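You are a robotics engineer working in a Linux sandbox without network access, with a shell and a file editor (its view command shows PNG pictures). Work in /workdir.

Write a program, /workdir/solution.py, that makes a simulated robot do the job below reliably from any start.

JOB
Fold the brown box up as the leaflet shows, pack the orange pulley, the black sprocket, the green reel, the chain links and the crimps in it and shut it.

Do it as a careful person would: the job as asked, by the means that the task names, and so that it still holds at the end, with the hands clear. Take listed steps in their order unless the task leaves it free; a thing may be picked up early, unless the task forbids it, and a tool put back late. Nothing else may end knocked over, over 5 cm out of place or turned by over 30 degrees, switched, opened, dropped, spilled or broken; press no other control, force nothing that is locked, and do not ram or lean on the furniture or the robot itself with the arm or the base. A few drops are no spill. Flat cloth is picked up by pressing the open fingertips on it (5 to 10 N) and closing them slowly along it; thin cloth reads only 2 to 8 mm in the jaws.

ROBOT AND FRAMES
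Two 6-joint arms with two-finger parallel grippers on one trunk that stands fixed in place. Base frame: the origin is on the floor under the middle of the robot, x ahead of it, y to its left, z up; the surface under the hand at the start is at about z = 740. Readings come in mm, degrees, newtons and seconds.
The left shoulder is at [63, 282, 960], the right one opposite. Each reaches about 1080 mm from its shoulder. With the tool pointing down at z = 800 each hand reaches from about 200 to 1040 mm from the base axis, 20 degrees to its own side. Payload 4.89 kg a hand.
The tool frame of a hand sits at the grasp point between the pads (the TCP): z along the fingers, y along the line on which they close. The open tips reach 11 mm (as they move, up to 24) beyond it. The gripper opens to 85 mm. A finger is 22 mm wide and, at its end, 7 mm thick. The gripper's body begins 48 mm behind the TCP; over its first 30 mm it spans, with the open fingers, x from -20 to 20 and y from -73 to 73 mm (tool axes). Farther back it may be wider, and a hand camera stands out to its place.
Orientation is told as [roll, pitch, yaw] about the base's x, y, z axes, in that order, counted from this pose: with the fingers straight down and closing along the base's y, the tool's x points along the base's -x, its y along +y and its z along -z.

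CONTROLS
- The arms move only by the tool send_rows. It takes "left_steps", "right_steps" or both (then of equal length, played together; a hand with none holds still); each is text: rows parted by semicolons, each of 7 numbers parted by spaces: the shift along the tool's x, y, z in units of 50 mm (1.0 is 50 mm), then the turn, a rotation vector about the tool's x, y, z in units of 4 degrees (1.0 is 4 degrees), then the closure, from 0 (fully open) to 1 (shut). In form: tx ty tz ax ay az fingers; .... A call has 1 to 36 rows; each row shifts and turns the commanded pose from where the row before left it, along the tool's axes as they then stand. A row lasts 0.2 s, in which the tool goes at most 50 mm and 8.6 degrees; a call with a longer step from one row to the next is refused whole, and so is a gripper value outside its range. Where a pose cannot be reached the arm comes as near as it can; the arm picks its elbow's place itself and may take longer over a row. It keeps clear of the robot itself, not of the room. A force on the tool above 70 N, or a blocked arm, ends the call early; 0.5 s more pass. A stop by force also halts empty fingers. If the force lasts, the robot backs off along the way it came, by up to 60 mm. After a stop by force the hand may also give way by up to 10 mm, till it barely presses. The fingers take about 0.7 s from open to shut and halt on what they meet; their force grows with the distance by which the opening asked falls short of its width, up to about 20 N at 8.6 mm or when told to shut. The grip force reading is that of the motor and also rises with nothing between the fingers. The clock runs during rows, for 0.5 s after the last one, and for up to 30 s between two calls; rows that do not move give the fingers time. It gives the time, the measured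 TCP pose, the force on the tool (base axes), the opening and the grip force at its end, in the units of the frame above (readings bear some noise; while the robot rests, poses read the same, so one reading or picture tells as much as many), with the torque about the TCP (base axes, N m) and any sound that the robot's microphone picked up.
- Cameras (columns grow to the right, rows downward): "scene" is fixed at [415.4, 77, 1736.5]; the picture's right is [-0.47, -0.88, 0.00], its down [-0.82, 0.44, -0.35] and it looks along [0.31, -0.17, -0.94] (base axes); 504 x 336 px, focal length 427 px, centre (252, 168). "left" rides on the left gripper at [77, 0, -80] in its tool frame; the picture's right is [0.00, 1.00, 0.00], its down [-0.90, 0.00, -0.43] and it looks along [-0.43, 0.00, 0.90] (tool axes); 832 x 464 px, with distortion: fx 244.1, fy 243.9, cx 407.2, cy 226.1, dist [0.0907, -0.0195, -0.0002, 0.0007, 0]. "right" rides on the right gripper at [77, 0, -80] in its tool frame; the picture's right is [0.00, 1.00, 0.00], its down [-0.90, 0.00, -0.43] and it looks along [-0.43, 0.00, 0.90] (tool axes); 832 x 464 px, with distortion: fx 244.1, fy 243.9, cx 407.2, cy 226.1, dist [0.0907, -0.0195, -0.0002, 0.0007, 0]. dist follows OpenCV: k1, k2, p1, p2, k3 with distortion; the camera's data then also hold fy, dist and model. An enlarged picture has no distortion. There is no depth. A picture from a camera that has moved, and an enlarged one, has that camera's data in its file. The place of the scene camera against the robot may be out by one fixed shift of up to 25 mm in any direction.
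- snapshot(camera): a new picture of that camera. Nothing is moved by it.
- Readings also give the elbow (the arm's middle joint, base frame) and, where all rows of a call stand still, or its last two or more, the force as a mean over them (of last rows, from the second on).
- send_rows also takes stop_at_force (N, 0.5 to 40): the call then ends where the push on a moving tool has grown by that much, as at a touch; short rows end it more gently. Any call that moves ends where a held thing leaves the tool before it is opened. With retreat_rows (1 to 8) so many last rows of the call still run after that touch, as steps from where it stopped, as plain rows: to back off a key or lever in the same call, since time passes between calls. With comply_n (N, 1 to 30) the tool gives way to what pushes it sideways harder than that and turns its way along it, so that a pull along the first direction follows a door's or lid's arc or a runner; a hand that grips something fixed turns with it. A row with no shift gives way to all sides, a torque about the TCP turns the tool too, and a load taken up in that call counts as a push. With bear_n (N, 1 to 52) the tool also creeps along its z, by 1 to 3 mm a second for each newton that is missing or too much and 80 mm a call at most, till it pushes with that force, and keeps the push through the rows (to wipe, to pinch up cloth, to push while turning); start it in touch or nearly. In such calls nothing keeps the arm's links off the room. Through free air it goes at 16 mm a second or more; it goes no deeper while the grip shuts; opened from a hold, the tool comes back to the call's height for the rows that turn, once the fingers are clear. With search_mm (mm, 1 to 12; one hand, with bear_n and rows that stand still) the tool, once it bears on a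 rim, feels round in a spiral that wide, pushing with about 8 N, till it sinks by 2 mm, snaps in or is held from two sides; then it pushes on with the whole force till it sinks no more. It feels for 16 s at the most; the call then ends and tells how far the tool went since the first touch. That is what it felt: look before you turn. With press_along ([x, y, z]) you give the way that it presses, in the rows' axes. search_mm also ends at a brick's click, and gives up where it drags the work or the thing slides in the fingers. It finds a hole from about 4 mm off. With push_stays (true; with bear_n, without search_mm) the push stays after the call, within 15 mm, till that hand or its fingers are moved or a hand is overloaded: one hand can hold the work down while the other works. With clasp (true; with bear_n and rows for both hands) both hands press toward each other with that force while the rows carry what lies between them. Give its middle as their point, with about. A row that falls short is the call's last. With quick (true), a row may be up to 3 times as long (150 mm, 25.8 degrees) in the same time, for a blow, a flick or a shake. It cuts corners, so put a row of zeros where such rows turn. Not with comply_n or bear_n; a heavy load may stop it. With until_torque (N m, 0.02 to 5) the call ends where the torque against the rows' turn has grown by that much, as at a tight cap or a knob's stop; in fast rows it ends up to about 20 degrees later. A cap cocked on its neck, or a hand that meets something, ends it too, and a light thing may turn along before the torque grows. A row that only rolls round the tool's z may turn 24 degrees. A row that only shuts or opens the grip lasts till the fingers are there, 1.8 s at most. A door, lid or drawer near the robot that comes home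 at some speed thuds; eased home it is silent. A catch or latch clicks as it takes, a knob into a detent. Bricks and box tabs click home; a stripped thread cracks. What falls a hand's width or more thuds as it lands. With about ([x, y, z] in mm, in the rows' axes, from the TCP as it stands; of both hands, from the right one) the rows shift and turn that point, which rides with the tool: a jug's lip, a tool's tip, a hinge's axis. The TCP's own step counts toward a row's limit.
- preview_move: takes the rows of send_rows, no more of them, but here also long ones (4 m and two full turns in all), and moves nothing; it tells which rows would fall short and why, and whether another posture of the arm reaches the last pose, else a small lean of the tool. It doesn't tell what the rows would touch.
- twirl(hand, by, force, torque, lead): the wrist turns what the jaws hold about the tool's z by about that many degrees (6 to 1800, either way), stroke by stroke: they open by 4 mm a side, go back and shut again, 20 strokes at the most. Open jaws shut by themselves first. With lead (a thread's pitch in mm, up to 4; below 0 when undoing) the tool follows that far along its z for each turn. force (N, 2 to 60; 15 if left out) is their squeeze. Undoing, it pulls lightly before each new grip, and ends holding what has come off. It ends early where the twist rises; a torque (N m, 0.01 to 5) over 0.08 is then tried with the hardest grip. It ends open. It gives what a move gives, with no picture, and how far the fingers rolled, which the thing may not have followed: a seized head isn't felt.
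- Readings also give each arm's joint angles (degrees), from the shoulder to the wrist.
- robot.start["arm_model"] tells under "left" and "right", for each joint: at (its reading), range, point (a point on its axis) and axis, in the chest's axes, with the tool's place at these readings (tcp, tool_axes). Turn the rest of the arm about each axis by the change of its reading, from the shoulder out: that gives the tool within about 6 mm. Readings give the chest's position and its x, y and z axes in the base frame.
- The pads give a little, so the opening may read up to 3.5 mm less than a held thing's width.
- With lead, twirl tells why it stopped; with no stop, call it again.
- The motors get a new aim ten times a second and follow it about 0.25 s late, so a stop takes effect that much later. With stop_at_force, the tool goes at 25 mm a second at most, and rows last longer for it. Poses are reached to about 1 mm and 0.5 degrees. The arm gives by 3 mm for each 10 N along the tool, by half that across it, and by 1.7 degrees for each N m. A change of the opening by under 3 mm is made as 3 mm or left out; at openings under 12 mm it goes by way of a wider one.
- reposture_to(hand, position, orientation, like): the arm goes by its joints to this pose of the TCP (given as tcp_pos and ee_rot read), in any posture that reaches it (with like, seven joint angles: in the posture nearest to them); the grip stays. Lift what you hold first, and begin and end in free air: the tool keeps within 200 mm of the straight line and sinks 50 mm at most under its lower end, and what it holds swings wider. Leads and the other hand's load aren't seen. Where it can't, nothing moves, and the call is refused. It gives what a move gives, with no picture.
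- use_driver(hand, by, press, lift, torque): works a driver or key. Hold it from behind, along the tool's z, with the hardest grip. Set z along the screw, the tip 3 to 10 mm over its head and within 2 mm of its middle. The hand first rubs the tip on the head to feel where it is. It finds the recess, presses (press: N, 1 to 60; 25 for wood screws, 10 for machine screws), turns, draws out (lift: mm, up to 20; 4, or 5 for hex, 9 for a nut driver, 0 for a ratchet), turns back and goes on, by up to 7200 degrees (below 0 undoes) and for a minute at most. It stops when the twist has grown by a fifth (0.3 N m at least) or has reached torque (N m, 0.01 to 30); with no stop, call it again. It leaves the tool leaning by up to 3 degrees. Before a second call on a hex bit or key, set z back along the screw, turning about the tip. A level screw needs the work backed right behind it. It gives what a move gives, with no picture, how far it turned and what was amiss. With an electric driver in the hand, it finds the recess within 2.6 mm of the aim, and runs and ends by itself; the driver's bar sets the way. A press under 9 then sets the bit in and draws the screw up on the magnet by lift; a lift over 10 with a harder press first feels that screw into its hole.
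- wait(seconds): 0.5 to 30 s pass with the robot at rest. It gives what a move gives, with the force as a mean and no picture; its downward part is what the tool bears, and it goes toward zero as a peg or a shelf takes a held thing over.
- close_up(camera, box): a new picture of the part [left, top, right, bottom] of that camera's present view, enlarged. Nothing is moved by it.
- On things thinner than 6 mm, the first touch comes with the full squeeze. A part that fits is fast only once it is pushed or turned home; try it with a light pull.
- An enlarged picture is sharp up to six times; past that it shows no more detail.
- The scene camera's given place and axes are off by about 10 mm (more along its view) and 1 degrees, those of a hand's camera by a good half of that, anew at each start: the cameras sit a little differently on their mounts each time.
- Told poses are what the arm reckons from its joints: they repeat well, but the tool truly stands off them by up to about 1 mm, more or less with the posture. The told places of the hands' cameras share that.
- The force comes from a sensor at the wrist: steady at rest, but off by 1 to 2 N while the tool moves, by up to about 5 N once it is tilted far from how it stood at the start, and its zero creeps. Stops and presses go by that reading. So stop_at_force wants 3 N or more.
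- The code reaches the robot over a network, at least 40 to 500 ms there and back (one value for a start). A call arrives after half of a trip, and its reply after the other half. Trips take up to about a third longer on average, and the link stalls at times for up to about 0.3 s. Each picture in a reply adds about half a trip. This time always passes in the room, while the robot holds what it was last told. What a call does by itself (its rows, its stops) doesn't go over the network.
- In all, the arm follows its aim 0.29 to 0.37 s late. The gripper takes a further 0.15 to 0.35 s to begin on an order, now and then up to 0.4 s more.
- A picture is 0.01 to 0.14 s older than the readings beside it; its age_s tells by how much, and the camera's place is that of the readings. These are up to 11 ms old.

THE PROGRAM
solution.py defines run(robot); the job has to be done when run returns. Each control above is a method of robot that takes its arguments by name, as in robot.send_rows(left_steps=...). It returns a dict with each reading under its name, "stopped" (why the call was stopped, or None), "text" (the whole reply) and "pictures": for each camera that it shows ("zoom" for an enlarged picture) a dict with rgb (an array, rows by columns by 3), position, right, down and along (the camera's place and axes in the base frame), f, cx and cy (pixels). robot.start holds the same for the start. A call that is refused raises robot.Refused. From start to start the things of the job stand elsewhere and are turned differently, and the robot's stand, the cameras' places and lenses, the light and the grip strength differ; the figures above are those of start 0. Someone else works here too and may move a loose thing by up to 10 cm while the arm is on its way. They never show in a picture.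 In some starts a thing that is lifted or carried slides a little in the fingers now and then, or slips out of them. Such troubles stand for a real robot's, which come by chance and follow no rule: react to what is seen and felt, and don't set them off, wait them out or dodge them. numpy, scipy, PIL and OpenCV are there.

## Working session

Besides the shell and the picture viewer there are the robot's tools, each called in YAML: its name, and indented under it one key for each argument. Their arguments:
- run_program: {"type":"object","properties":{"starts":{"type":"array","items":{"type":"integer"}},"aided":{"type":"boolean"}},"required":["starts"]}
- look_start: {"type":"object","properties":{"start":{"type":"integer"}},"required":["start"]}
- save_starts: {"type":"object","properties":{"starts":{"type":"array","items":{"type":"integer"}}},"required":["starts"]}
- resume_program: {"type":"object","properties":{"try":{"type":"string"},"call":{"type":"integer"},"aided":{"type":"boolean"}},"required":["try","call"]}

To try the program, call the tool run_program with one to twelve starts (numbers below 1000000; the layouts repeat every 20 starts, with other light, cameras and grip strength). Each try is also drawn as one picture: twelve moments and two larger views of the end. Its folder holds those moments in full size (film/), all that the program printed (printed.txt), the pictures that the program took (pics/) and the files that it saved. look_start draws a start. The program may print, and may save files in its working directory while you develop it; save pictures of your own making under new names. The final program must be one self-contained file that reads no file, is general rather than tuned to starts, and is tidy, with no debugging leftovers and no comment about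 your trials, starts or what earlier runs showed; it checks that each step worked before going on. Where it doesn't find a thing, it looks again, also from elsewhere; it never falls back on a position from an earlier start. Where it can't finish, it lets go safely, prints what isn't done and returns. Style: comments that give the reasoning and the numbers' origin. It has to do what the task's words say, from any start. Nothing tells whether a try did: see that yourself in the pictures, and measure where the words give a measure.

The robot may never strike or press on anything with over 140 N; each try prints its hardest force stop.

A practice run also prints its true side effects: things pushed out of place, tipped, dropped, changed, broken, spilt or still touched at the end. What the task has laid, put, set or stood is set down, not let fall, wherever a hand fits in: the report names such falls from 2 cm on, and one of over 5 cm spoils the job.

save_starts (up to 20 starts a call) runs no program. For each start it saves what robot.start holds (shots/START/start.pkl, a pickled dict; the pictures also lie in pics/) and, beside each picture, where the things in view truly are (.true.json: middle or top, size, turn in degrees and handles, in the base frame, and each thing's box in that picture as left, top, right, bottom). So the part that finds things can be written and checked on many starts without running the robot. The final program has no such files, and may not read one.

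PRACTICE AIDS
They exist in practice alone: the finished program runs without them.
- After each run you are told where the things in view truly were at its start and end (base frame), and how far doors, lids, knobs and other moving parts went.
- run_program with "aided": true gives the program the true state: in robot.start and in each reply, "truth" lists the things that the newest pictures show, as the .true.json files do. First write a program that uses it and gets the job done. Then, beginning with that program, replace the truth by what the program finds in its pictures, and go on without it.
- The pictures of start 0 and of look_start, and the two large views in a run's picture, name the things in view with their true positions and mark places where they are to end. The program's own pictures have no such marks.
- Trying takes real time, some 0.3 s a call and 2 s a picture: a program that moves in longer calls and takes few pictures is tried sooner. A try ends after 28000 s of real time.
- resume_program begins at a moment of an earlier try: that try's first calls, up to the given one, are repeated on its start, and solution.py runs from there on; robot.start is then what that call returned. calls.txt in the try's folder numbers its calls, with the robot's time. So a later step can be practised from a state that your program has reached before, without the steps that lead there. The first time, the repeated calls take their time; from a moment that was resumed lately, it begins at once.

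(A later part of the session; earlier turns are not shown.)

View /workdir/pics/m.png

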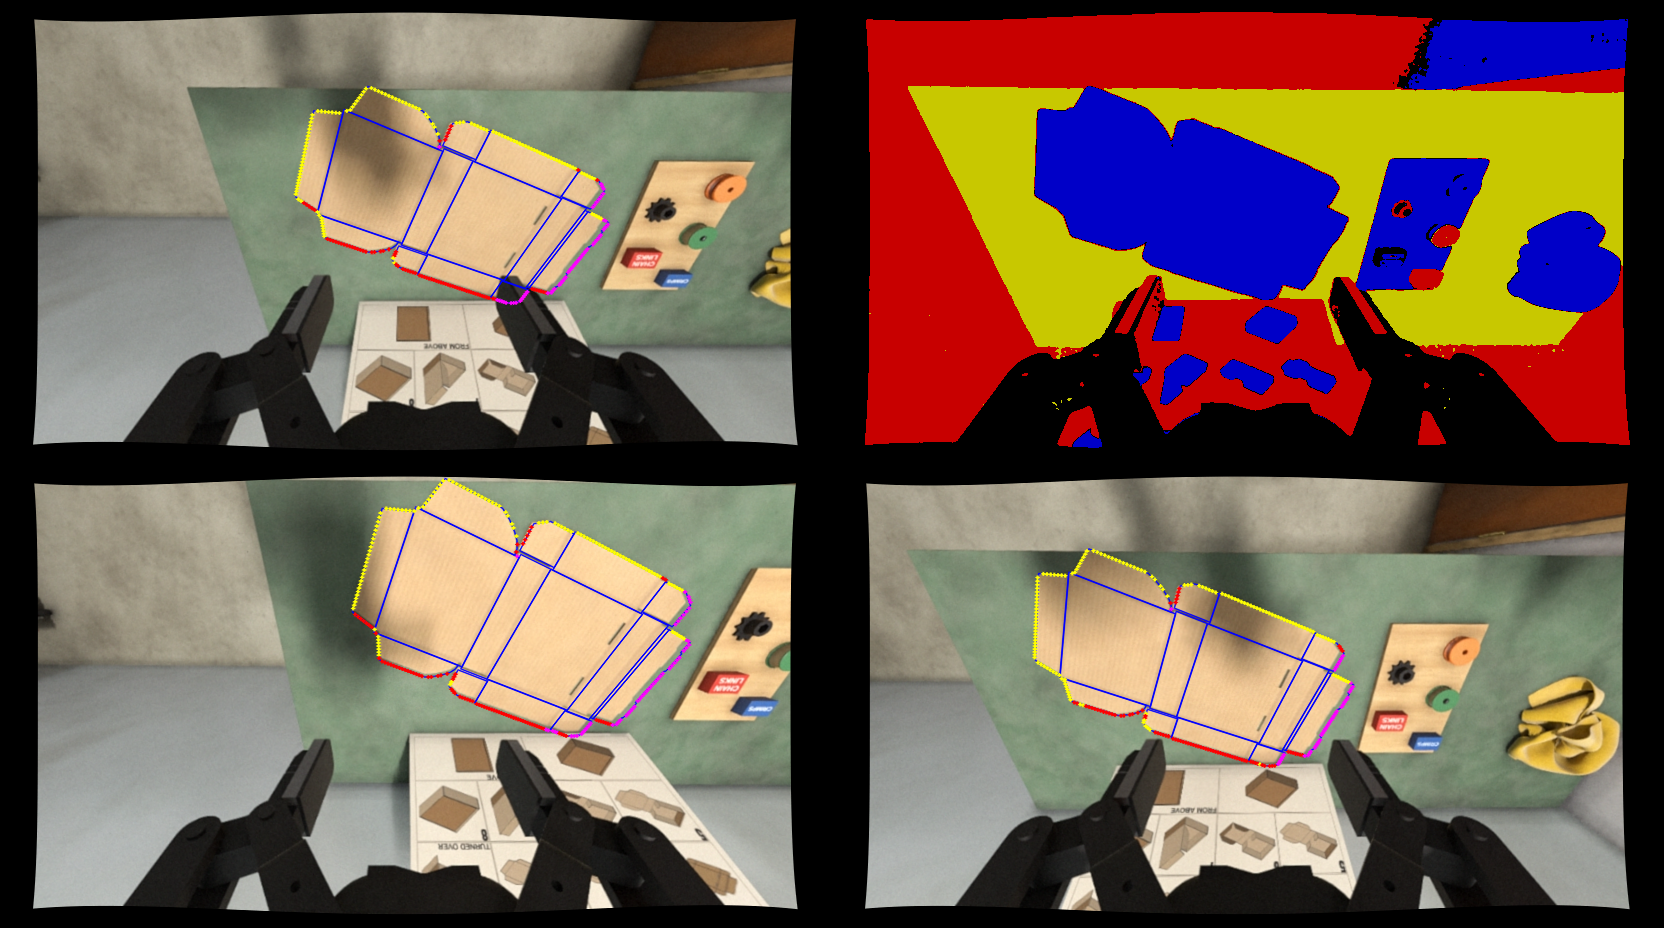

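```bash
cd /workdir; wc -l src/*.py dev/*.py; cat src/a_geometry.py src/b_blank.py
```

```text
    84 src/a_geometry.py
    97 src/b_blank.py
   270 src/c_vision.py
   174 src/c_x_parts.py
   152 src/d_hands.py
   667 src/e_job.py
    15 src/g_run.py
    84 dev/base.py
    14 dev/build.py
    19 dev/chk.py
   105 dev/dbg.py
    48 dev/dry.py
    15 dev/exp.py
    43 dev/exp018.py
    16 dev/exp050.py
    11 dev/exp051.py
    56 dev/fake.py
    77 dev/kin.py
    26 dev/model.py
     8 dev/mont.py
   103 dev/prim.py
    22 dev/search.py
     9 dev/show.py
    10 dev/t1.py
    14 dev/t2.py
     9 dev/t3.py
    24 dev/t4.py
    18 dev/t5.py
    27 dev/t6.py
    12 dev/t7.py
    10 dev/t8.py
    11 dev/t9.py
    14 dev/vis.py
    27 dev/vt.py
  2291 total
import re
from contextlib import suppress

import cv2
import numpy as np
from scipy.optimize import least_squares
from scipy.spatial.transform import Rotation

LEFT, RIGHT = 'left', 'right'
TABLE_Z = 740.0                 # given with the task; checked by touch before any fold
UP = np.array([0.0, 0.0, 1.0])


class Stuck(Exception):
    """A step did not work, and trying it again did not help."""


# ---------------------------------------------------------------- geometry

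def sind(angle):
    return np.sin(np.radians(angle))


def cosd(angle):
    return np.cos(np.radians(angle))


def heading(azimuth):
    return np.array([cosd(azimuth), sind(azimuth), 0.0])


def turn(axis, angle):
    """Rotation matrix: `angle` degrees about the unit vector `axis`."""
    return Rotation.from_rotvec(np.radians(angle) * np.asarray(axis, float)).as_matrix()


def wrap(angle, period=360.0):
    return (angle + period / 2) % period - period / 2


FINGERS_DOWN = np.diag([-1.0, 1.0, -1.0])       # the tool's axes at roll = pitch = yaw = 0


def tool(spin=0.0, lean=0.0, toward=0.0):
    """Tool axes: fingers down, spun about the vertical, the body then leant toward an azimuth.

    Spin 0 closes along y with the camera on the -x side; spin 90 closes along x.
    """
    return turn(heading(toward + 90), lean) @ turn(UP, spin) @ FINGERS_DOWN


def tip_reach(width):
    """How far the finger tips stand beyond the TCP: 11 mm open, 24 mm shut.

    The fingers swing on 57.5 mm links, which stand 37 mm outward when open.
    """
    return np.sqrt(57.5 ** 2 - (37 - (85.4 - width) / 2) ** 2) - 33


FINGER_WIDTH, FINGER_THICKNESS = 22.0, 7.5
KNUCKLE = 13.0                  # from pad face to the finger's back, from 6 mm above the tip on


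def corner_drop(axes, width=0.0):
    """Height of the middle of the finger tips over their lowest corner."""
    return FINGER_WIDTH / 2 * abs(axes[2, 0]) + (width / 2 + FINGER_THICKNESS) * abs(axes[2, 1])


class Frame:
    """A frame that lies on the table, at (x, y) and turned by yaw."""

    def __init__(self, x=0.0, y=0.0, yaw=0.0):
        self.pose = np.array([x, y, yaw], float)
        self.origin = np.array([x, y, TABLE_Z])
        self.axes = turn(UP, yaw)

    def to_base(self, points):
        return np.asarray(points, float) @ self.axes.T + self.origin

    def from_base(self, points):
        return (np.asarray(points, float) - self.origin) @ self.axes


TABLE = Frame()


# ---------------------------------------------------------------- the blank
# The box's frame has its origin under the middle of the base, v toward the front wall and u
# across. Sizes are in mm, measured on the flat blank with the hand cameras. The card is 3 mm
# thick and hinges in its middle plane.

CARD = 3.0
SIDE_U, WALL_V, EAR_V = 89.0, 81.5, 78.5        # creases of the sides, end walls and ears
WING_U, LID_V, FLAP_V = 85.0, -130.3, -283.0    # creases of the wings, the lid and its flap
RIDGE_V, INNER_V, INNER_END = 130.4, 136.5, 182.4
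SIDE_HEIGHT, WING_HEIGHT, FLAP_HEIGHT = 48.0, 39.3, 39.0
RIDGE_Z = 52.0                                  # top of the rolled front wall
SIDES = {'near': -1, 'far': 1}                  # sign of u


def rectangle(u0, u1, v0, v1):
    return [(u0, v0), (u1, v0), (u1, v1), (u0, v1)]


def symmetric(half):
    return half + [(-u, v) for u, v in reversed(half)]


class Panel:
    """A flat piece of the blank: its outline, and the crease that ties it to its parent."""

    def __init__(self, outline, parent=None, crease=(0, 0), outward=(0, 1)):
        self.outline = np.array(outline, float)
        self.parent = parent
        self.crease = np.array([crease[0], crease[1], CARD / 2])
        self.axis = np.array([outward[1], -outward[0], 0.0])
        # Points every 5 mm along the edges, clear of the corners, and the edges' directions.
        points, tangents = [], []
        for a, b in zip(self.outline, np.roll(self.outline, -1, axis=0)):
            length = np.linalg.norm(b - a)
            count = int((length - 2) // 5)
            for offset in (np.arange(count) - (count - 1) / 2) * 5:
                points.append((a + b) / 2 + (b - a) * offset / length)
                tangents.append((b - a) / length)
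        self.edge = np.c_[points, np.full(len(points), CARD / 2)]
        self.tangent = np.c_[tangents, np.zeros(len(points))]


def make_panels():
    """The blank's panels, each after its parent."""
    panels = {
        'base': Panel(rectangle(-SIDE_U, SIDE_U, -WALL_V, WALL_V)),
        'front wall': Panel(rectangle(-90.5, 90.5, WALL_V, RIDGE_V), 'base', (0, WALL_V)),
        'ridge': Panel(rectangle(-86, 86, RIDGE_V, INNER_V), 'front wall', (0, RIDGE_V)),
        'inner wall': Panel(symmetric([(86, INNER_V), (83, INNER_END), (66, INNER_END), (64, 185.4),
                                       (33, 185.4), (31, INNER_END)]), 'ridge', (0, INNER_V)),
        'back wall': Panel(rectangle(-SIDE_U, SIDE_U, LID_V, -WALL_V), 'base', (0, -WALL_V), (0, -1)),
        'lid': Panel(rectangle(-WING_U, WING_U, FLAP_V, LID_V), 'back wall', (0, LID_V), (0, -1)),
        'flap': Panel(symmetric([(80, FLAP_V), (68, FLAP_V - FLAP_HEIGHT)]), 'lid', (0, FLAP_V), (0, -1)),
    }
    for name, s in SIDES.items():
        def mirrored(outline):
            return [(s * u, v) for u, v in outline]
        panels[name + ' side'] = Panel(
            mirrored(rectangle(SIDE_U, SIDE_U + SIDE_HEIGHT, -EAR_V, EAR_V)), 'base', (s * SIDE_U, 0), (s, 0))
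        panels[name + ' front ear'] = Panel(
            mirrored([(91.5, EAR_V), (135, EAR_V), (135, 118), (124.5, 137.3), (91.5, 137.3)]),
            name + ' side', (0, EAR_V))
        panels[name + ' back ear'] = Panel(
            mirrored([(92.3, -134), (125, -134), (135, -115), (135, -EAR_V), (92.3, -EAR_V)]),
            name + ' side', (0, -EAR_V), (0, -1))
        panels[name + ' wing'] = Panel(
            mirrored([(WING_U, -275.5), (124.3, -260.5), (124.3, -180), (117, -165), (108, -152), (101, -144),
                      (93, -138.8), (WING_U, -137.3)]), 'lid', (s * WING_U, 0), (s, 0))
    return panels


PANELS = make_panels()


def folded(angles, frame=None):
    """For each panel, the rotation and shift from the flat blank to where it stands.

    Creases left out of `angles` are flat. The result is in the base frame if `frame` is given.
    """
    places = {'base': (frame.axes, frame.origin) if frame else (np.eye(3), np.zeros(3))}
    for name, panel in PANELS.items():
        if panel.parent:
            rotation, shift = places[panel.parent]
            if angles.get(name):
                fold = turn(panel.axis, angles[name])
                rotation, shift = rotation @ fold, rotation @ (panel.crease - fold @ panel.crease) + shift
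            places[name] = rotation, shift
    return places


def slab(name, places):
    """The corners of a panel's two faces."""
    rotation, shift = places[name]
    outline = PANELS[name].outline
    return [np.c_[outline, np.full(len(outline), z)] @ rotation.T + shift for z in (0.0, CARD)]
```

```bash
cd /workdir; cat src/d_hands.py
```

```text
# ---------------------------------------------------------------- moving the hands

class Pose:
    """Where the middle of the finger tips is to be, the tool's axes and the opening.

    What is left out stays as it was.
    """

    def __init__(self, tip=None, axes=None, width=None):
        self.tip = None if tip is None else np.array(tip, float)
        self.axes, self.width = axes, width

    def after(self, other):
        return Pose(*(old if new is None else new for new, old in zip(vars(self).values(), vars(other).values())))


class Hands:
    """Both arms. Poses and forces are given in `frame`, which follows the box."""

    def __init__(self, robot):
        self.robot = robot
        self.reading = robot.start
        self.frame = TABLE
        self.aim = {hand: self.tcp(hand) for hand in (LEFT, RIGHT)}
        self.width = {hand: min(85.0, self.opening(hand)) for hand in (LEFT, RIGHT)}
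        self.zero = {hand: np.zeros(3) for hand in (LEFT, RIGHT)}
        self.clicks = 0

    def call(self, control, **arguments):
        self.reading = getattr(self.robot, control)(**arguments)
        for heard in re.findall(r'heard:(.*)', self.reading['text']):
            self.clicks += heard.count('click')
        return self.reading

    def wait(self, seconds):
        self.call('wait', seconds=seconds)

    def tcp(self, hand):
        angles = self.reading[hand + '_ee_rot']
        return (np.array(self.reading[hand + '_tcp_pos'], float),
                Rotation.from_euler('xyz', angles, degrees=True).as_matrix() @ FINGERS_DOWN)

    def opening(self, hand):
        return float(self.reading[hand + '_width'])

    def as_pose(self, tcp, width):
        position, axes = tcp
        return Pose(self.frame.from_base(position + axes[:, 2] * tip_reach(width)), self.frame.axes.T @ axes, width)

    def pose(self, hand):
        return self.as_pose(self.tcp(hand), self.opening(hand))

    def aimed(self, hand):
        return self.as_pose(self.aim[hand], self.width[hand])

    def force(self, hand):
        """The push on the tool, counted from where it last stood free."""
        return (np.array(self.reading[hand + '_wrist_force'], float) - self.zero[hand]) @ self.frame.axes

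    def as_row(self, pose):
        axes = self.frame.axes @ pose.axes
        return self.frame.to_base(pose.tip) - axes[:, 2] * tip_reach(pose.width), axes, pose.width

    def steps(self, hand, path, step, swing):
        """The path cut into rows: places and axes of the TCP, with their openings."""
        rows, here = [], self.aimed(hand)
        for goal in path:
            goal = goal.after(here)
            twist = Rotation.from_matrix(here.axes.T @ goal.axes).as_rotvec()
            count = max(1.0, np.linalg.norm(goal.tip - here.tip) / step, np.degrees(np.linalg.norm(twist)) / swing)
            count = int(np.ceil(count - 1e-6))
            for part in np.arange(1, count + 1) / count:
                rows.append(self.as_row(Pose(here.tip + (goal.tip - here.tip) * part,
                                             here.axes @ Rotation.from_rotvec(twist * part).as_matrix(),
                                             here.width + (goal.width - here.width) * part)))
            here = goal
        return rows

    def as_text(self, hand, rows):
        """The rows as send_rows takes them. The hand's aim moves on to the last."""
        text = []
        for position, axes, width in rows:
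            last_position, last_axes = self.aim[hand]
            twist = np.degrees(Rotation.from_matrix(last_axes.T @ axes).as_rotvec())
            numbers = [*(position - last_position) @ last_axes / 50, *twist / 4, np.clip(1 - width / 85, 0, 1)]
            text.append(' '.join('%.5f' % number for number in numbers))
            self.aim[hand], self.width[hand] = (position, axes), width
        return ';'.join(text)

    def reaches(self, hand, *path):
        aim, width = self.aim[hand], self.width[hand]
        text = self.as_text(hand, [self.as_row(pose) for pose in path])
        self.aim[hand], self.width[hand] = aim, width
        return 'fall short' not in self.robot.preview_move(**{hand + '_steps': text})['text']

    def move(self, hand, *path, step=35.0, swing=8.0, carrying=False, **options):
        """Moves through the poses, at most `step` mm and `swing` degrees a row.

        Gives True if the move ended at a touch that was asked for, or at the loss of what is carried.
        """
        rows = self.steps(hand, path, step, swing)
        while rows:
            stopped = self.call('send_rows', **{hand + '_steps': self.as_text(hand, rows[:36])}, **options)['stopped']
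            if not stopped:
                rows = rows[36:]
                continue
            row = re.search(r'row (\d+)', stopped)
            done = min(int(row.group(1)) if row else 36, len(rows))
            self.aim[hand], self.width[hand] = self.tcp(hand), rows[done - 1][2]
            if 'left the tool' in stopped and not carrying:
                # Card that slides between the fingers is taken for a thing let slip.
                rows = rows[max(1, min(done, len(rows)) - 1):]
            elif 'left the tool' in stopped or 'stop_at_force' in options:
                return True
            else:
                raise Stuck('the %s hand was stopped (%s)' % (hand, stopped))
        return False

    def go(self, hand, *path, **options):
        """Moves through free air and comes to rest; takes the aim and the force's zero from there."""
        stopped = self.move(hand, *path, Pose(), Pose(), **options)
        self.aim[hand] = self.tcp(hand)
        self.zero[hand] = np.array(self.reading[hand + '_wrist_force'], float)
        return stopped

    def shift(self, hand, offset, width=None, **options):
        self.go(hand, Pose(self.aimed(hand).tip + offset, width=width), **options)

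    def bear(self, hand, force):
        """Presses straight down from just above a surface, and keeps pressing while the other hand works."""
        down = self.aim[hand][1].T @ -UP
        for _ in range(3):
            self.move(hand, *[Pose()] * 14, bear_n=force, push_stays=True, press_along=[float(d) for d in down])
            self.aim[hand] = self.tcp(hand)
            if self.force(hand)[2] > 0.7 * force:
                return
        raise Stuck('the %s hand found nothing to press on' % hand)

    def let_up(self, hand, height=15.0):
        """Ends a press. The arm gives by up to 27 mm under it, which has to be taken back first."""
        self.aim[hand] = self.tcp(hand)
        self.shift(hand, UP * (height + 25), step=10)

    def holding(self, hand):
        """True if something keeps the jaws from shutting as far as they were asked to."""
        return self.opening(hand) > self.width[hand] + 3

    def release(self, hand):
        self.width[hand] = self.opening(hand)
        self.move(hand, *[Pose(width=min(85, self.width[hand] + 10))] * 5)
```

```bash
cd /workdir; sed -n 1,420p src/e_job.py
```

```text
# ---------------------------------------------------------------- the job

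class Edge:
    """A flap that lies flat, as the shut fingers meet it.

    The fingers close along the flap, so that the back of one finger faces its edge. A place is
    given by that finger's outer corner: how far out from the crease, and how high.
    """

    def __init__(self, crease, azimuth, length, spin):
        self.crease = np.array([*crease, 0.0])
        self.outward = heading(azimuth)
        self.length = length
        self.axes = tool(spin)

    def at(self, out, z):
        return Pose(self.crease + self.outward * (out + FINGER_THICKNESS) + UP * z, self.axes, 0)


def straddle(inner, outer):
    """The pose that has the two finger tips at these places (v, z) over the box's middle line."""
    (v, z), (apart, lower) = np.add(inner, outer) / 2, np.subtract(outer, inner) * (1, -1)
    return Pose((0, v, z), tool(0, np.degrees(np.arctan2(lower, apart)), 90), np.hypot(apart, lower))


class Job:
    def __init__(self, robot):
        self.robot = robot
        self.hands = Hands(robot)
        self.mounts = {LEFT: np.zeros(6), RIGHT: np.zeros(6)}
        self.angles = {}            # creases as last seen or expected
        self.doubts = {}            # how far, in degrees, the loose ones may be off
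        self.sightings = {}         # the parts, where they were last seen
        self.table_edge = self.board = None

    # ------------------------------------------------------------ looking

    def view(self, hand):
        return View(hand, self.robot.snapshot(camera=hand)['pictures'][hand], self.mounts[hand])

    def expect(self, name, angle, doubt=None):
        self.angles[name] = angle
        self.doubts.pop(name, None)
        if doubt:
            self.doubts[name] = doubt

    def locate(self, hand, crease=None):
        """Finds the box in a new picture, near its last place or else farther off.

        The crease that is named may stand at any angle.
        """
        view, frame, angles = self.view(hand), self.hands.frame, dict(self.angles)
        if crease:
            angles[crease] = search_crease(view, frame, angles, crease, self.board)
        fit = Fit([view], frame, angles, self.doubts)
        if not fit.sound():
            fit = Fit([view], search_box(view, frame, angles, 120, 40), angles, self.doubts)
        if fit.sound():
            self.hands.frame, self.angles = fit.frame, fit.angles
        return fit

    def look(self, hand, *path, crease=None):
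        """Goes to the last of these poses and finds the box from there, or else from nearby."""
        self.hands.go(hand, *path)
        away = np.array([0, -40 if hand == RIGHT else 40, 0])
        for offset in (None, UP * 60, away - [50, 0, 0], [50, 0, 0] - away):
            if offset is not None:
                self.hands.shift(hand, offset)
            fit = self.locate(hand, crease)
            if fit.sound():
                return fit
        raise Stuck('the box cannot be made out')

    def gauge(self, name, expected, hand, *path):
        """Looks at what angle a crease has come to rest."""
        self.expect(name, expected, 10)
        self.look(hand, *path, crease=name)
        return self.angles[name]

    def find_blank(self):
        """Looks over the table from high up till the flat blank shows."""
        hands = self.hands
        hands.frame = TABLE
        hands.go(LEFT, Pose((560, 260, 290), tool(), 85))
        for x, y in ((640, -230), (540, -230), (720, -330), (640, -80)):
            hands.go(RIGHT, Pose((x, y, 290), tool(), 85))
            view = self.view(RIGHT)
            fit = Fit([view], search_box(view, Frame(x + 60, y + 60, 0), {}, 220, 45), {}, {})
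            if fit.sound():
                hands.frame = fit.frame
                return view
        raise Stuck('the flat box cannot be found')

    def survey(self):
        """Finds the blank, the table's edge and the board, and measures how the cameras are mounted.

        The blank serves as the target: only the true mounts make its outline agree between
        views with the hand spun and leant in different ways.
        """
        hands = self.hands
        stations = {
            RIGHT: [Pose((-10, -68, 210), tool()), Pose((0, -140, 190), tool(80)),
                    Pose((-30, -100, 120), tool(0, 25, 180)), Pose((0, -40, 190), tool(-80))],
            LEFT: [Pose((-70, 90, 210), tool(0, 15, 135)), Pose((-50, 90, 190), tool(-70, 15, 135)),
                   Pose((-50, 110, 120), tool(0, 25, 170)), Pose((-50, 60, 190), tool(60, 30, 100))]}
        for _ in range(3):
            views = [self.find_blank()]
            for hand, poses in stations.items():
                for pose in poses:
                    hands.go(hand, pose)
                    views.append(self.view(hand))
                self.park(hand)
            fit = Fit(views, hands.frame, {}, {}, self.mounts)
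            if fit.sound():         # it is not if the blank was moved meanwhile
                self.mounts, hands.frame = fit.mounts, fit.frame
                self.table_edge, self.board = map_table(views, fit.frame)
                if self.board:
                    return
        raise Stuck('the views of the table do not agree')

    def park(self, hand):
        side = 1 if hand == LEFT else -1
        self.hands.go(hand, Pose((-120, 260 * side, 220), tool()))

    # ------------------------------------------------------------ holding and shifting the box

    def drag(self, offset, grip_v):
        """Shifts the box over the table under the right hand's open finger tips."""
        hands = self.hands
        way = np.append(offset, 0) @ hands.frame.axes
        hands.go(RIGHT, Pose((0, grip_v, 70), tool(), 85))
        if not hands.move(RIGHT, Pose((0, grip_v, 6)), step=10, stop_at_force=6):
            # 10 N is enough for the tips to hold the card; it builds up in ten rows that stand still.
            # The card trails the tips by about 3 mm.
            hands.move(RIGHT, *[Pose()] * 10, Pose(way * (1 + 3 / np.linalg.norm(way)) + (0, grip_v, 6)),
                       step=10, bear_n=10)
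            hands.frame = Frame(*hands.frame.pose + (*offset, 0))
        hands.let_up(RIGHT, 40)

    def swing(self, angle):
        """Turns the box by a push on the edge of a wing; card pressed from above would not turn.

        Pushed there, the blank turns about its centre of percussion, near the front crease.
        """
        hands, s = self.hands, -np.sign(angle)
        edge = Edge((s * WING_U, -220), 90 - 90 * s, WING_HEIGHT, 90)
        hands.go(RIGHT, edge.at(edge.length + 12, 60))
        ground = max(0.0, self.feel_table(RIGHT, edge)) + 0.5
        pivot, touch = np.array([0, 80, 0]), edge.at(edge.length, ground)
        turns = [turn(UP, a) for a in np.linspace(0, angle, 6)]
        hands.move(RIGHT, *[Pose(pivot + rotation @ (touch.tip - pivot), rotation @ touch.axes) for rotation in turns],
                   step=5)
        hands.frame = Frame(*hands.frame.to_base(pivot - turns[-1] @ pivot)[:2], hands.frame.pose[2] + angle)
        hands.go(RIGHT, edge.at(edge.length + 12, ground + 2), edge.at(edge.length + 12, 70), step=15)

    def slide_to(self, x, y, grip_v):
        """Brings the middle of the base to (x, y), with the box square to the table's edge."""
        for _ in range(10):
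            self.look(RIGHT, Pose((-10, grip_v, 200), tool(), 85))
            offset, yaw = (x, y) - self.hands.frame.pose[:2], self.hands.frame.pose[2]
            if np.linalg.norm(offset) > (7 if abs(yaw) < 2.5 else 35):
                self.drag(offset, grip_v)
            elif abs(yaw) >= 2.5:
                self.swing(-np.clip(yaw, -25, 25))
            else:
                return
        raise Stuck('the box does not slide to the working place')

    def hold_down(self, hand, v, axes, viewpoint):
        """Pins the box to the table with one hand's shut fingers; the other hand then finds it anew.

        Lifting a flap by its edge pushes the box along with up to 20 N, so this takes 48 N.
        """
        hands, other = self.hands, RIGHT if hand == LEFT else LEFT
        z = CARD + corner_drop(axes)
        for _ in range(3):
            hands.go(hand, Pose((0, v, z + 70), axes, 0))
            self.look(other, viewpoint)
            hands.go(hand, Pose((0, v, z + 70), axes))
            if not hands.move(hand, Pose((0, v, z + 2)), step=10, stop_at_force=6):
                hands.bear(hand, 48)
                self.look(other, viewpoint)
                if np.hypot(*(hands.pose(hand).tip[:2] - (0, v))) < 10:
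                    return
            hands.let_up(hand, 50)
        raise Stuck('the box cannot be held down')

    # ------------------------------------------------------------ folding a flap that lies flat

    def feel_table(self, hand, edge):
        """Sets the finger down outside the edge; gives the height at which it stands.

        Beyond the table's edge it meets nothing and ends a little under the card, which suits.
        """
        out = edge.length + 9
        self.hands.go(hand, edge.at(out, 25), edge.at(out, 6), step=25)
        self.hands.move(hand, edge.at(out, -3), step=2, stop_at_force=4)
        return self.hands.pose(hand).tip[2]

    def lift_edge(self, hand, edge, overlap):
        """Presses the finger against the edge and takes it up by friction, through 48 degrees.

        The edge then stays some 10 mm up, where the finger gets a safe hold of it.
        `overlap` is how far the finger is sent into the edge; the arm gives by 1 mm for each
        2 N. If the edge slips off, it has mostly risen a little and is easier to catch.
        """
        hands, length = self.hands, edge.length
        ground = self.feel_table(hand, edge)
        for _ in range(4):
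            hands.move(hand, edge.at(length + 9, ground), edge.at(length - overlap, ground), step=3)
            hands.move(hand, *[edge.at(length * cosd(a) - overlap * min(1, 1.5 - a / 60),
                                       ground + length * sind(a) * (1 - 0.15 * (a / 48) ** 3))
                               for a in np.arange(2.4, 48.1, 2.4)], step=5)
            lifted = hands.force(hand) @ edge.outward > 2.5
            hands.go(hand, edge.at(length + 9, hands.aimed(hand).tip[2]), edge.at(length + 9, ground + 1), step=10)
            if lifted:
                return ground + 1
            overlap += 1.5
        raise Stuck('a flap cannot be lifted off the table')

    def crease(self, edge, angle):
        """Folds a flap well past upright with the right hand: card springs back by two fifths."""
        hands, length = self.hands, edge.length
        radius = length - 10
        ground = self.lift_edge(RIGHT, edge, 9 if edge.outward[0] < -0.5 else 10)
        # The tip keeps 10 mm under the edge, which rides on the finger's knuckle till the flap is steep.
        path = [edge.at(length * cosd(a) + np.interp(a, (45, 75), (-6, CARD / 2)),
                        np.clip(length * sind(a) - 10, ground, radius)) for a in range(15, 81, 5)]
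        path += [edge.at(radius * cosd(a) + CARD / 2 * sind(a), radius * sind(a) + CARD / 2 * (1 - cosd(a)))
                 for a in [*range(90, angle - 4, 10), angle]]
        hands.move(RIGHT, *path, step=7)
        hands.wait(8)               # the longer it is held, the less it springs back
        hands.go(RIGHT, edge.at(-12, radius), edge.at(-4, length + 12), edge.at(0, length + 40), step=10)

    def fold_up(self, name, edge, angle, viewpoint):
        for _ in range(3):
            self.hands.go(RIGHT, edge.at(edge.length + 9, 90))
            self.crease(edge, angle)
            expected = 0.62 * angle - 10
            if self.gauge(name, expected, RIGHT, viewpoint) > expected - 20:
                return
        raise Stuck('the %s does not fold' % name)

    # ------------------------------------------------------------ the leaflet's steps

    def place_blank(self):
        """Squares the blank up where both hands reach all round it.

        The near flaps then overhang the table by 25 to 37 mm, so a finger gets under their edges,
        and there are 35 mm for a finger between the blank and the board.
        """
        self.slide_to(self.table_edge + 95, self.board.near_y - 220, -35)

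    def fold_sides(self):
        """Leaflet 2: the left hand holds the base, the right one folds the sides up."""
        self.hands.go(RIGHT, BACK_VIEW)
        self.hands.go(LEFT, Pose((0, 80, 120), tool(0, 37, 90), 0))
        self.hold_down(LEFT, 22, tool(0, 37, 90), BACK_VIEW)
        for name, s in SIDES.items():
            self.fold_up(name + ' side', Edge((s * SIDE_U, -20), 90 - 90 * s, SIDE_HEIGHT, 90), 150, BACK_VIEW)

    def fold_ear(self, hand, s, end, axes, squeeze):
        """Folds an ear of the side at sign s; `end` is +1 for the front and -1 for the back.

        The shut fingers sweep it in by 75 degrees, 30 mm from its crease. One finger then carries
        on while the other goes round outside the side, and ear and side are pinched together to
        an opening of `squeeze`: a push alone would only fold the side open again.
        """
        hands, radius = self.hands, 30

        def at(u, v, width=0, z=18):
            """u: the inner finger's pad; v: the fingers' edge toward the box's middle."""
            return Pose((s * (u + width / 2), end * (v + FINGER_WIDTH / 2), z), axes, width)

        hands.go(hand, at(132, EAR_V + radius, z=85), at(132, EAR_V + radius), step=25)
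        hands.move(hand, *[at(SIDE_U + 9 - radius * sind(a), EAR_V + radius * cosd(a) + CARD / 2 * sind(a))
                           for a in range(-15, 76, 15)], step=7)
        u, v = SIDE_U - radius, EAR_V + CARD / 2 + radius * cosd(75)
        path = [at(u, v, 8), at(u, v, 116 - u)]
        for a in range(90, 151, 15):
            u = SIDE_U - radius * sind(a) + CARD / 2 * cosd(a)
            path.append(at(u, EAR_V + radius * cosd(a) + CARD / 2 * sind(a), 116 - u - max(0, a - 105) / 3))
        hands.move(hand, *path, step=7)
        v = EAR_V - radius - 8
        hands.move(hand, *[at(SIDE_U - 1 - squeeze / 2, v, squeeze)] * 4, step=4)
        hands.go(hand, at(70, v, 42), at(70, v, 42, z=85), step=12)

    def fold_ears(self, hand, end, axes, squeeze, viewpoint):
        for name, s in reversed(SIDES.items()):
            ear = name + (' front ear' if end > 0 else ' back ear')
            for _ in range(2):
                self.fold_ear(hand, s, end, axes, squeeze)
                if self.gauge(ear, 92, hand, viewpoint) > 60:
                    break
            else:
                raise Stuck('the %s does not fold' % ear)

    def fold_back_ears(self):
        """Leaflet 3. These are pinched tight, so that they stay in and the back wall can stand."""
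        self.fold_ears(RIGHT, -1, tool(90), 7, BACK_VIEW)

    def fold_front_ears(self):
        """Leaflet 3, with the hands' parts swapped. These must stay square to end up in the roll."""
        hands = self.hands
        hands.let_up(LEFT, 12)
        hands.go(LEFT, Pose((0, 90, 100)), Pose((0, 170, 130), tool(0, 20, 90)), FRONT_VIEW)
        hands.go(RIGHT, Pose((0, -130, 150), tool()), Pose((0, -90, 120), tool(0, 37, 270), 0))
        self.hold_down(RIGHT, -30, tool(0, 37, 270), FRONT_VIEW)
        self.fold_ears(LEFT, 1, tool(-90, 20, 90), 16, FRONT_VIEW)

    def raise_front_wall(self):
        """Leaflet 4: brings the front wall upright, with the inner wall level over the ears."""
        hands = self.hands
        hands.go(LEFT, Pose((0, 200, 100), tool(), 0))
        inner = Edge((0, RIDGE_V + 3), 90, INNER_END - RIDGE_V - 3, 0)
        both = Edge((0, WALL_V), 90, INNER_END - WALL_V, 0)
        # A push on the edge bends the outermost crease first. That leaves the edge 14 mm up.
        ground = self.lift_edge(LEFT, inner, 9)
        length = both.length - 7
        hands.move(LEFT, both.at(length, ground), step=3)
        hands.move(LEFT, *[both.at((length - a / 12) * cosd(a + 5), ground + (length - a / 5) * sind(a))
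                           for a in np.arange(1.5, 60.1, 1.5)], step=5)
        hands.move(LEFT, both.at(15, 70), both.at(0, 67), step=6)
        if hands.force(LEFT) @ (0, 0.6, 0.8) < 2:
            raise Stuck('the front wall does not rise')
        # One finger keeps the inner wall sloping, clear of the ears, which it would drag along.
        # The other opens past the front wall, dips and pushes that upright.
        v = hands.pose(LEFT).tip[1]
        hands.move(LEFT, *[straddle((v, 67), (v + width, 67)) for width in range(8, 57, 8)], step=6)
        hands.move(LEFT, straddle((87, 64), (131, 30)), step=5, swing=4)
        hands.move(LEFT, straddle((80, 66), (108, 35)), straddle((68, 70), (95, 40)), straddle((55, 70), (83, 42)),
                   step=4, swing=4)

    def roll_front_wall(self):
        """Leaflet 5: rolls the inner wall down over the ears till its two tabs click into the base."""
        hands = self.hands
        clicks = hands.clicks
        # Sinking and shutting folds the one wall against the other.
        for inner, outer in (((53, 55), (83.5, 41)), ((54, 40), (84, 36)), ((54, 28), (85, 28)), ((55, 18), (85, 18)),
                             ((57, 9), (85, 9)), ((64, 9), (84, 9)), ((68, 9), (83.5, 9)), ((74, 9), (83, 9))):
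            hands.move(LEFT, straddle(inner, outer), step=4, swing=4)
            if hands.force(LEFT)[2] > 30:
                raise Stuck('the inner wall does not roll down')
        hands.move(LEFT, *[Pose(width=0)] * 5)
        # The left hand leans aside and keeps its hold, and the right one comes to press on the ridge.
        v = WALL_V - 3.2
        hands.move(LEFT, Pose((0, v, 12), width=17), Pose((-30, v, 14), tool(0, 25, 180)), Pose((-30, v, 13), width=12),
                   step=5, swing=3)
        hands.let_up(RIGHT, 12)
        hands.go(RIGHT, Pose((10, -60, 90)), Pose((90, -40, 110), tool(90, 10, 0)), Pose((55, v - 1, 90)),
                 Pose((55, v - 1, 64)))
        hands.move(RIGHT, Pose((55, v - 1, 45)), step=2, stop_at_force=4)
        # The tabs bear on the base and drop in as the pinch sweeps them over their slots.
        for force in (20, 30, 40, 48):
            if hands.clicks < clicks + 2:
                hands.bear(RIGHT, force)
            for width in (0, 14):
                if hands.clicks < clicks + 2:
                    hands.move(LEFT, *[Pose(width=width)] * 5)
        if hands.clicks < clicks + 2:
            raise Stuck('the tabs of the front wall do not click home')
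        hands.move(LEFT, *[Pose(width=30)] * 3)
        hands.let_up(RIGHT, 40)
        for name, angle in (('front wall', 89.5), ('ridge', 82), ('inner wall', 97)):
            self.expect(name, angle)
        for name in SIDES:
            self.expect(name + ' side', 89)
            self.expect(name + ' front ear', 90)
        hands.go(RIGHT, Pose((55, -60, 140)), Pose((-10, -200, 200), tool()))
        hands.go(LEFT, Pose((-30, v, 110)), step=15)
        self.park(LEFT)

    def fold_lid_flaps(self):
        """Leaflet 6. The box first slides toward the board, so that the left hand reaches the lid."""
        hands = self.hands
        self.slide_to(self.table_edge + 100, self.board.near_y - 150, -205)
        hands.go(RIGHT, LID_VIEW)
        hands.go(LEFT, Pose((0, -60, 130), tool(0, 42, 90), 0))
        self.hold_down(LEFT, -200, tool(0, 42, 90), LID_VIEW)
        # Only friction keeps the lid shut. The near wing is folded less, to press on its side;
        # the far one has to stay upright, to pass inside its side by itself.
        for (name, s), angle in zip(SIDES.items(), (120, 157)):
            self.fold_up(name + ' wing', Edge((s * WING_U, -235), 90 - 90 * s, WING_HEIGHT, 90), angle, LID_VIEW)
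        self.fold_up('flap', Edge((0, FLAP_V), 270, FLAP_HEIGHT, 0), 150, LID_VIEW)

    @staticmethod
    def behind_lid(wall, lid, gap=0.0, width=0.0, dip=0.0):
        """The right hand with a finger on the lid's outside, with the creases at these angles.

        It touches 32 mm from the lid's end; until the lid is as steep as the fingers, the end
        rides on their side instead. The second finger is `dip` mm lower, beside the near wing.
        """
        def direction(angle):
            return np.array([0, -cosd(angle), sind(angle)])

        axes = tool(90, 30, 270)
        end = (np.array([-31, -WALL_V, CARD / 2]) + (-LID_V - WALL_V) * direction(wall)
               + (LID_V - FLAP_V) * direction(wall + lid))
        slope = max(60, wall + lid)
        out = direction(slope - 90)
        finger = end - 32 * direction(slope) + out * (CARD / 2 + gap + FINGER_WIDTH / 2 * abs(axes[:, 0] @ out))
        if dip:
            axes = axes @ turn([1, 0, 0], np.degrees(np.arcsin(dip / width)))
        return Pose(finger + axes[:, 1] * width / 2, axes, width)

    def raise_back_wall(self):
        """Leaflet 7: the left hand holds the base, the right one stands the back wall and lid up."""
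        hands = self.hands
        hands.let_up(LEFT, 30)
        hands.go(LEFT, Pose((0, -150, 130)), Pose((0, 30, 130), tool(-90, 30, 90)))
        self.hold_down(LEFT, 5, tool(-90, 30, 90), LID_VIEW)
        hinge = np.array([0, -WALL_V, CARD / 2])

        def on_wing(angle, width, back=0.0):
            swung = turn([-1, 0, 0], angle)
            axes = swung @ tool(90, 30, 270)
            return Pose(hinge + swung @ ([WING_U, -215, 15] - hinge) - axes[:, 2] * back, axes, width)
```

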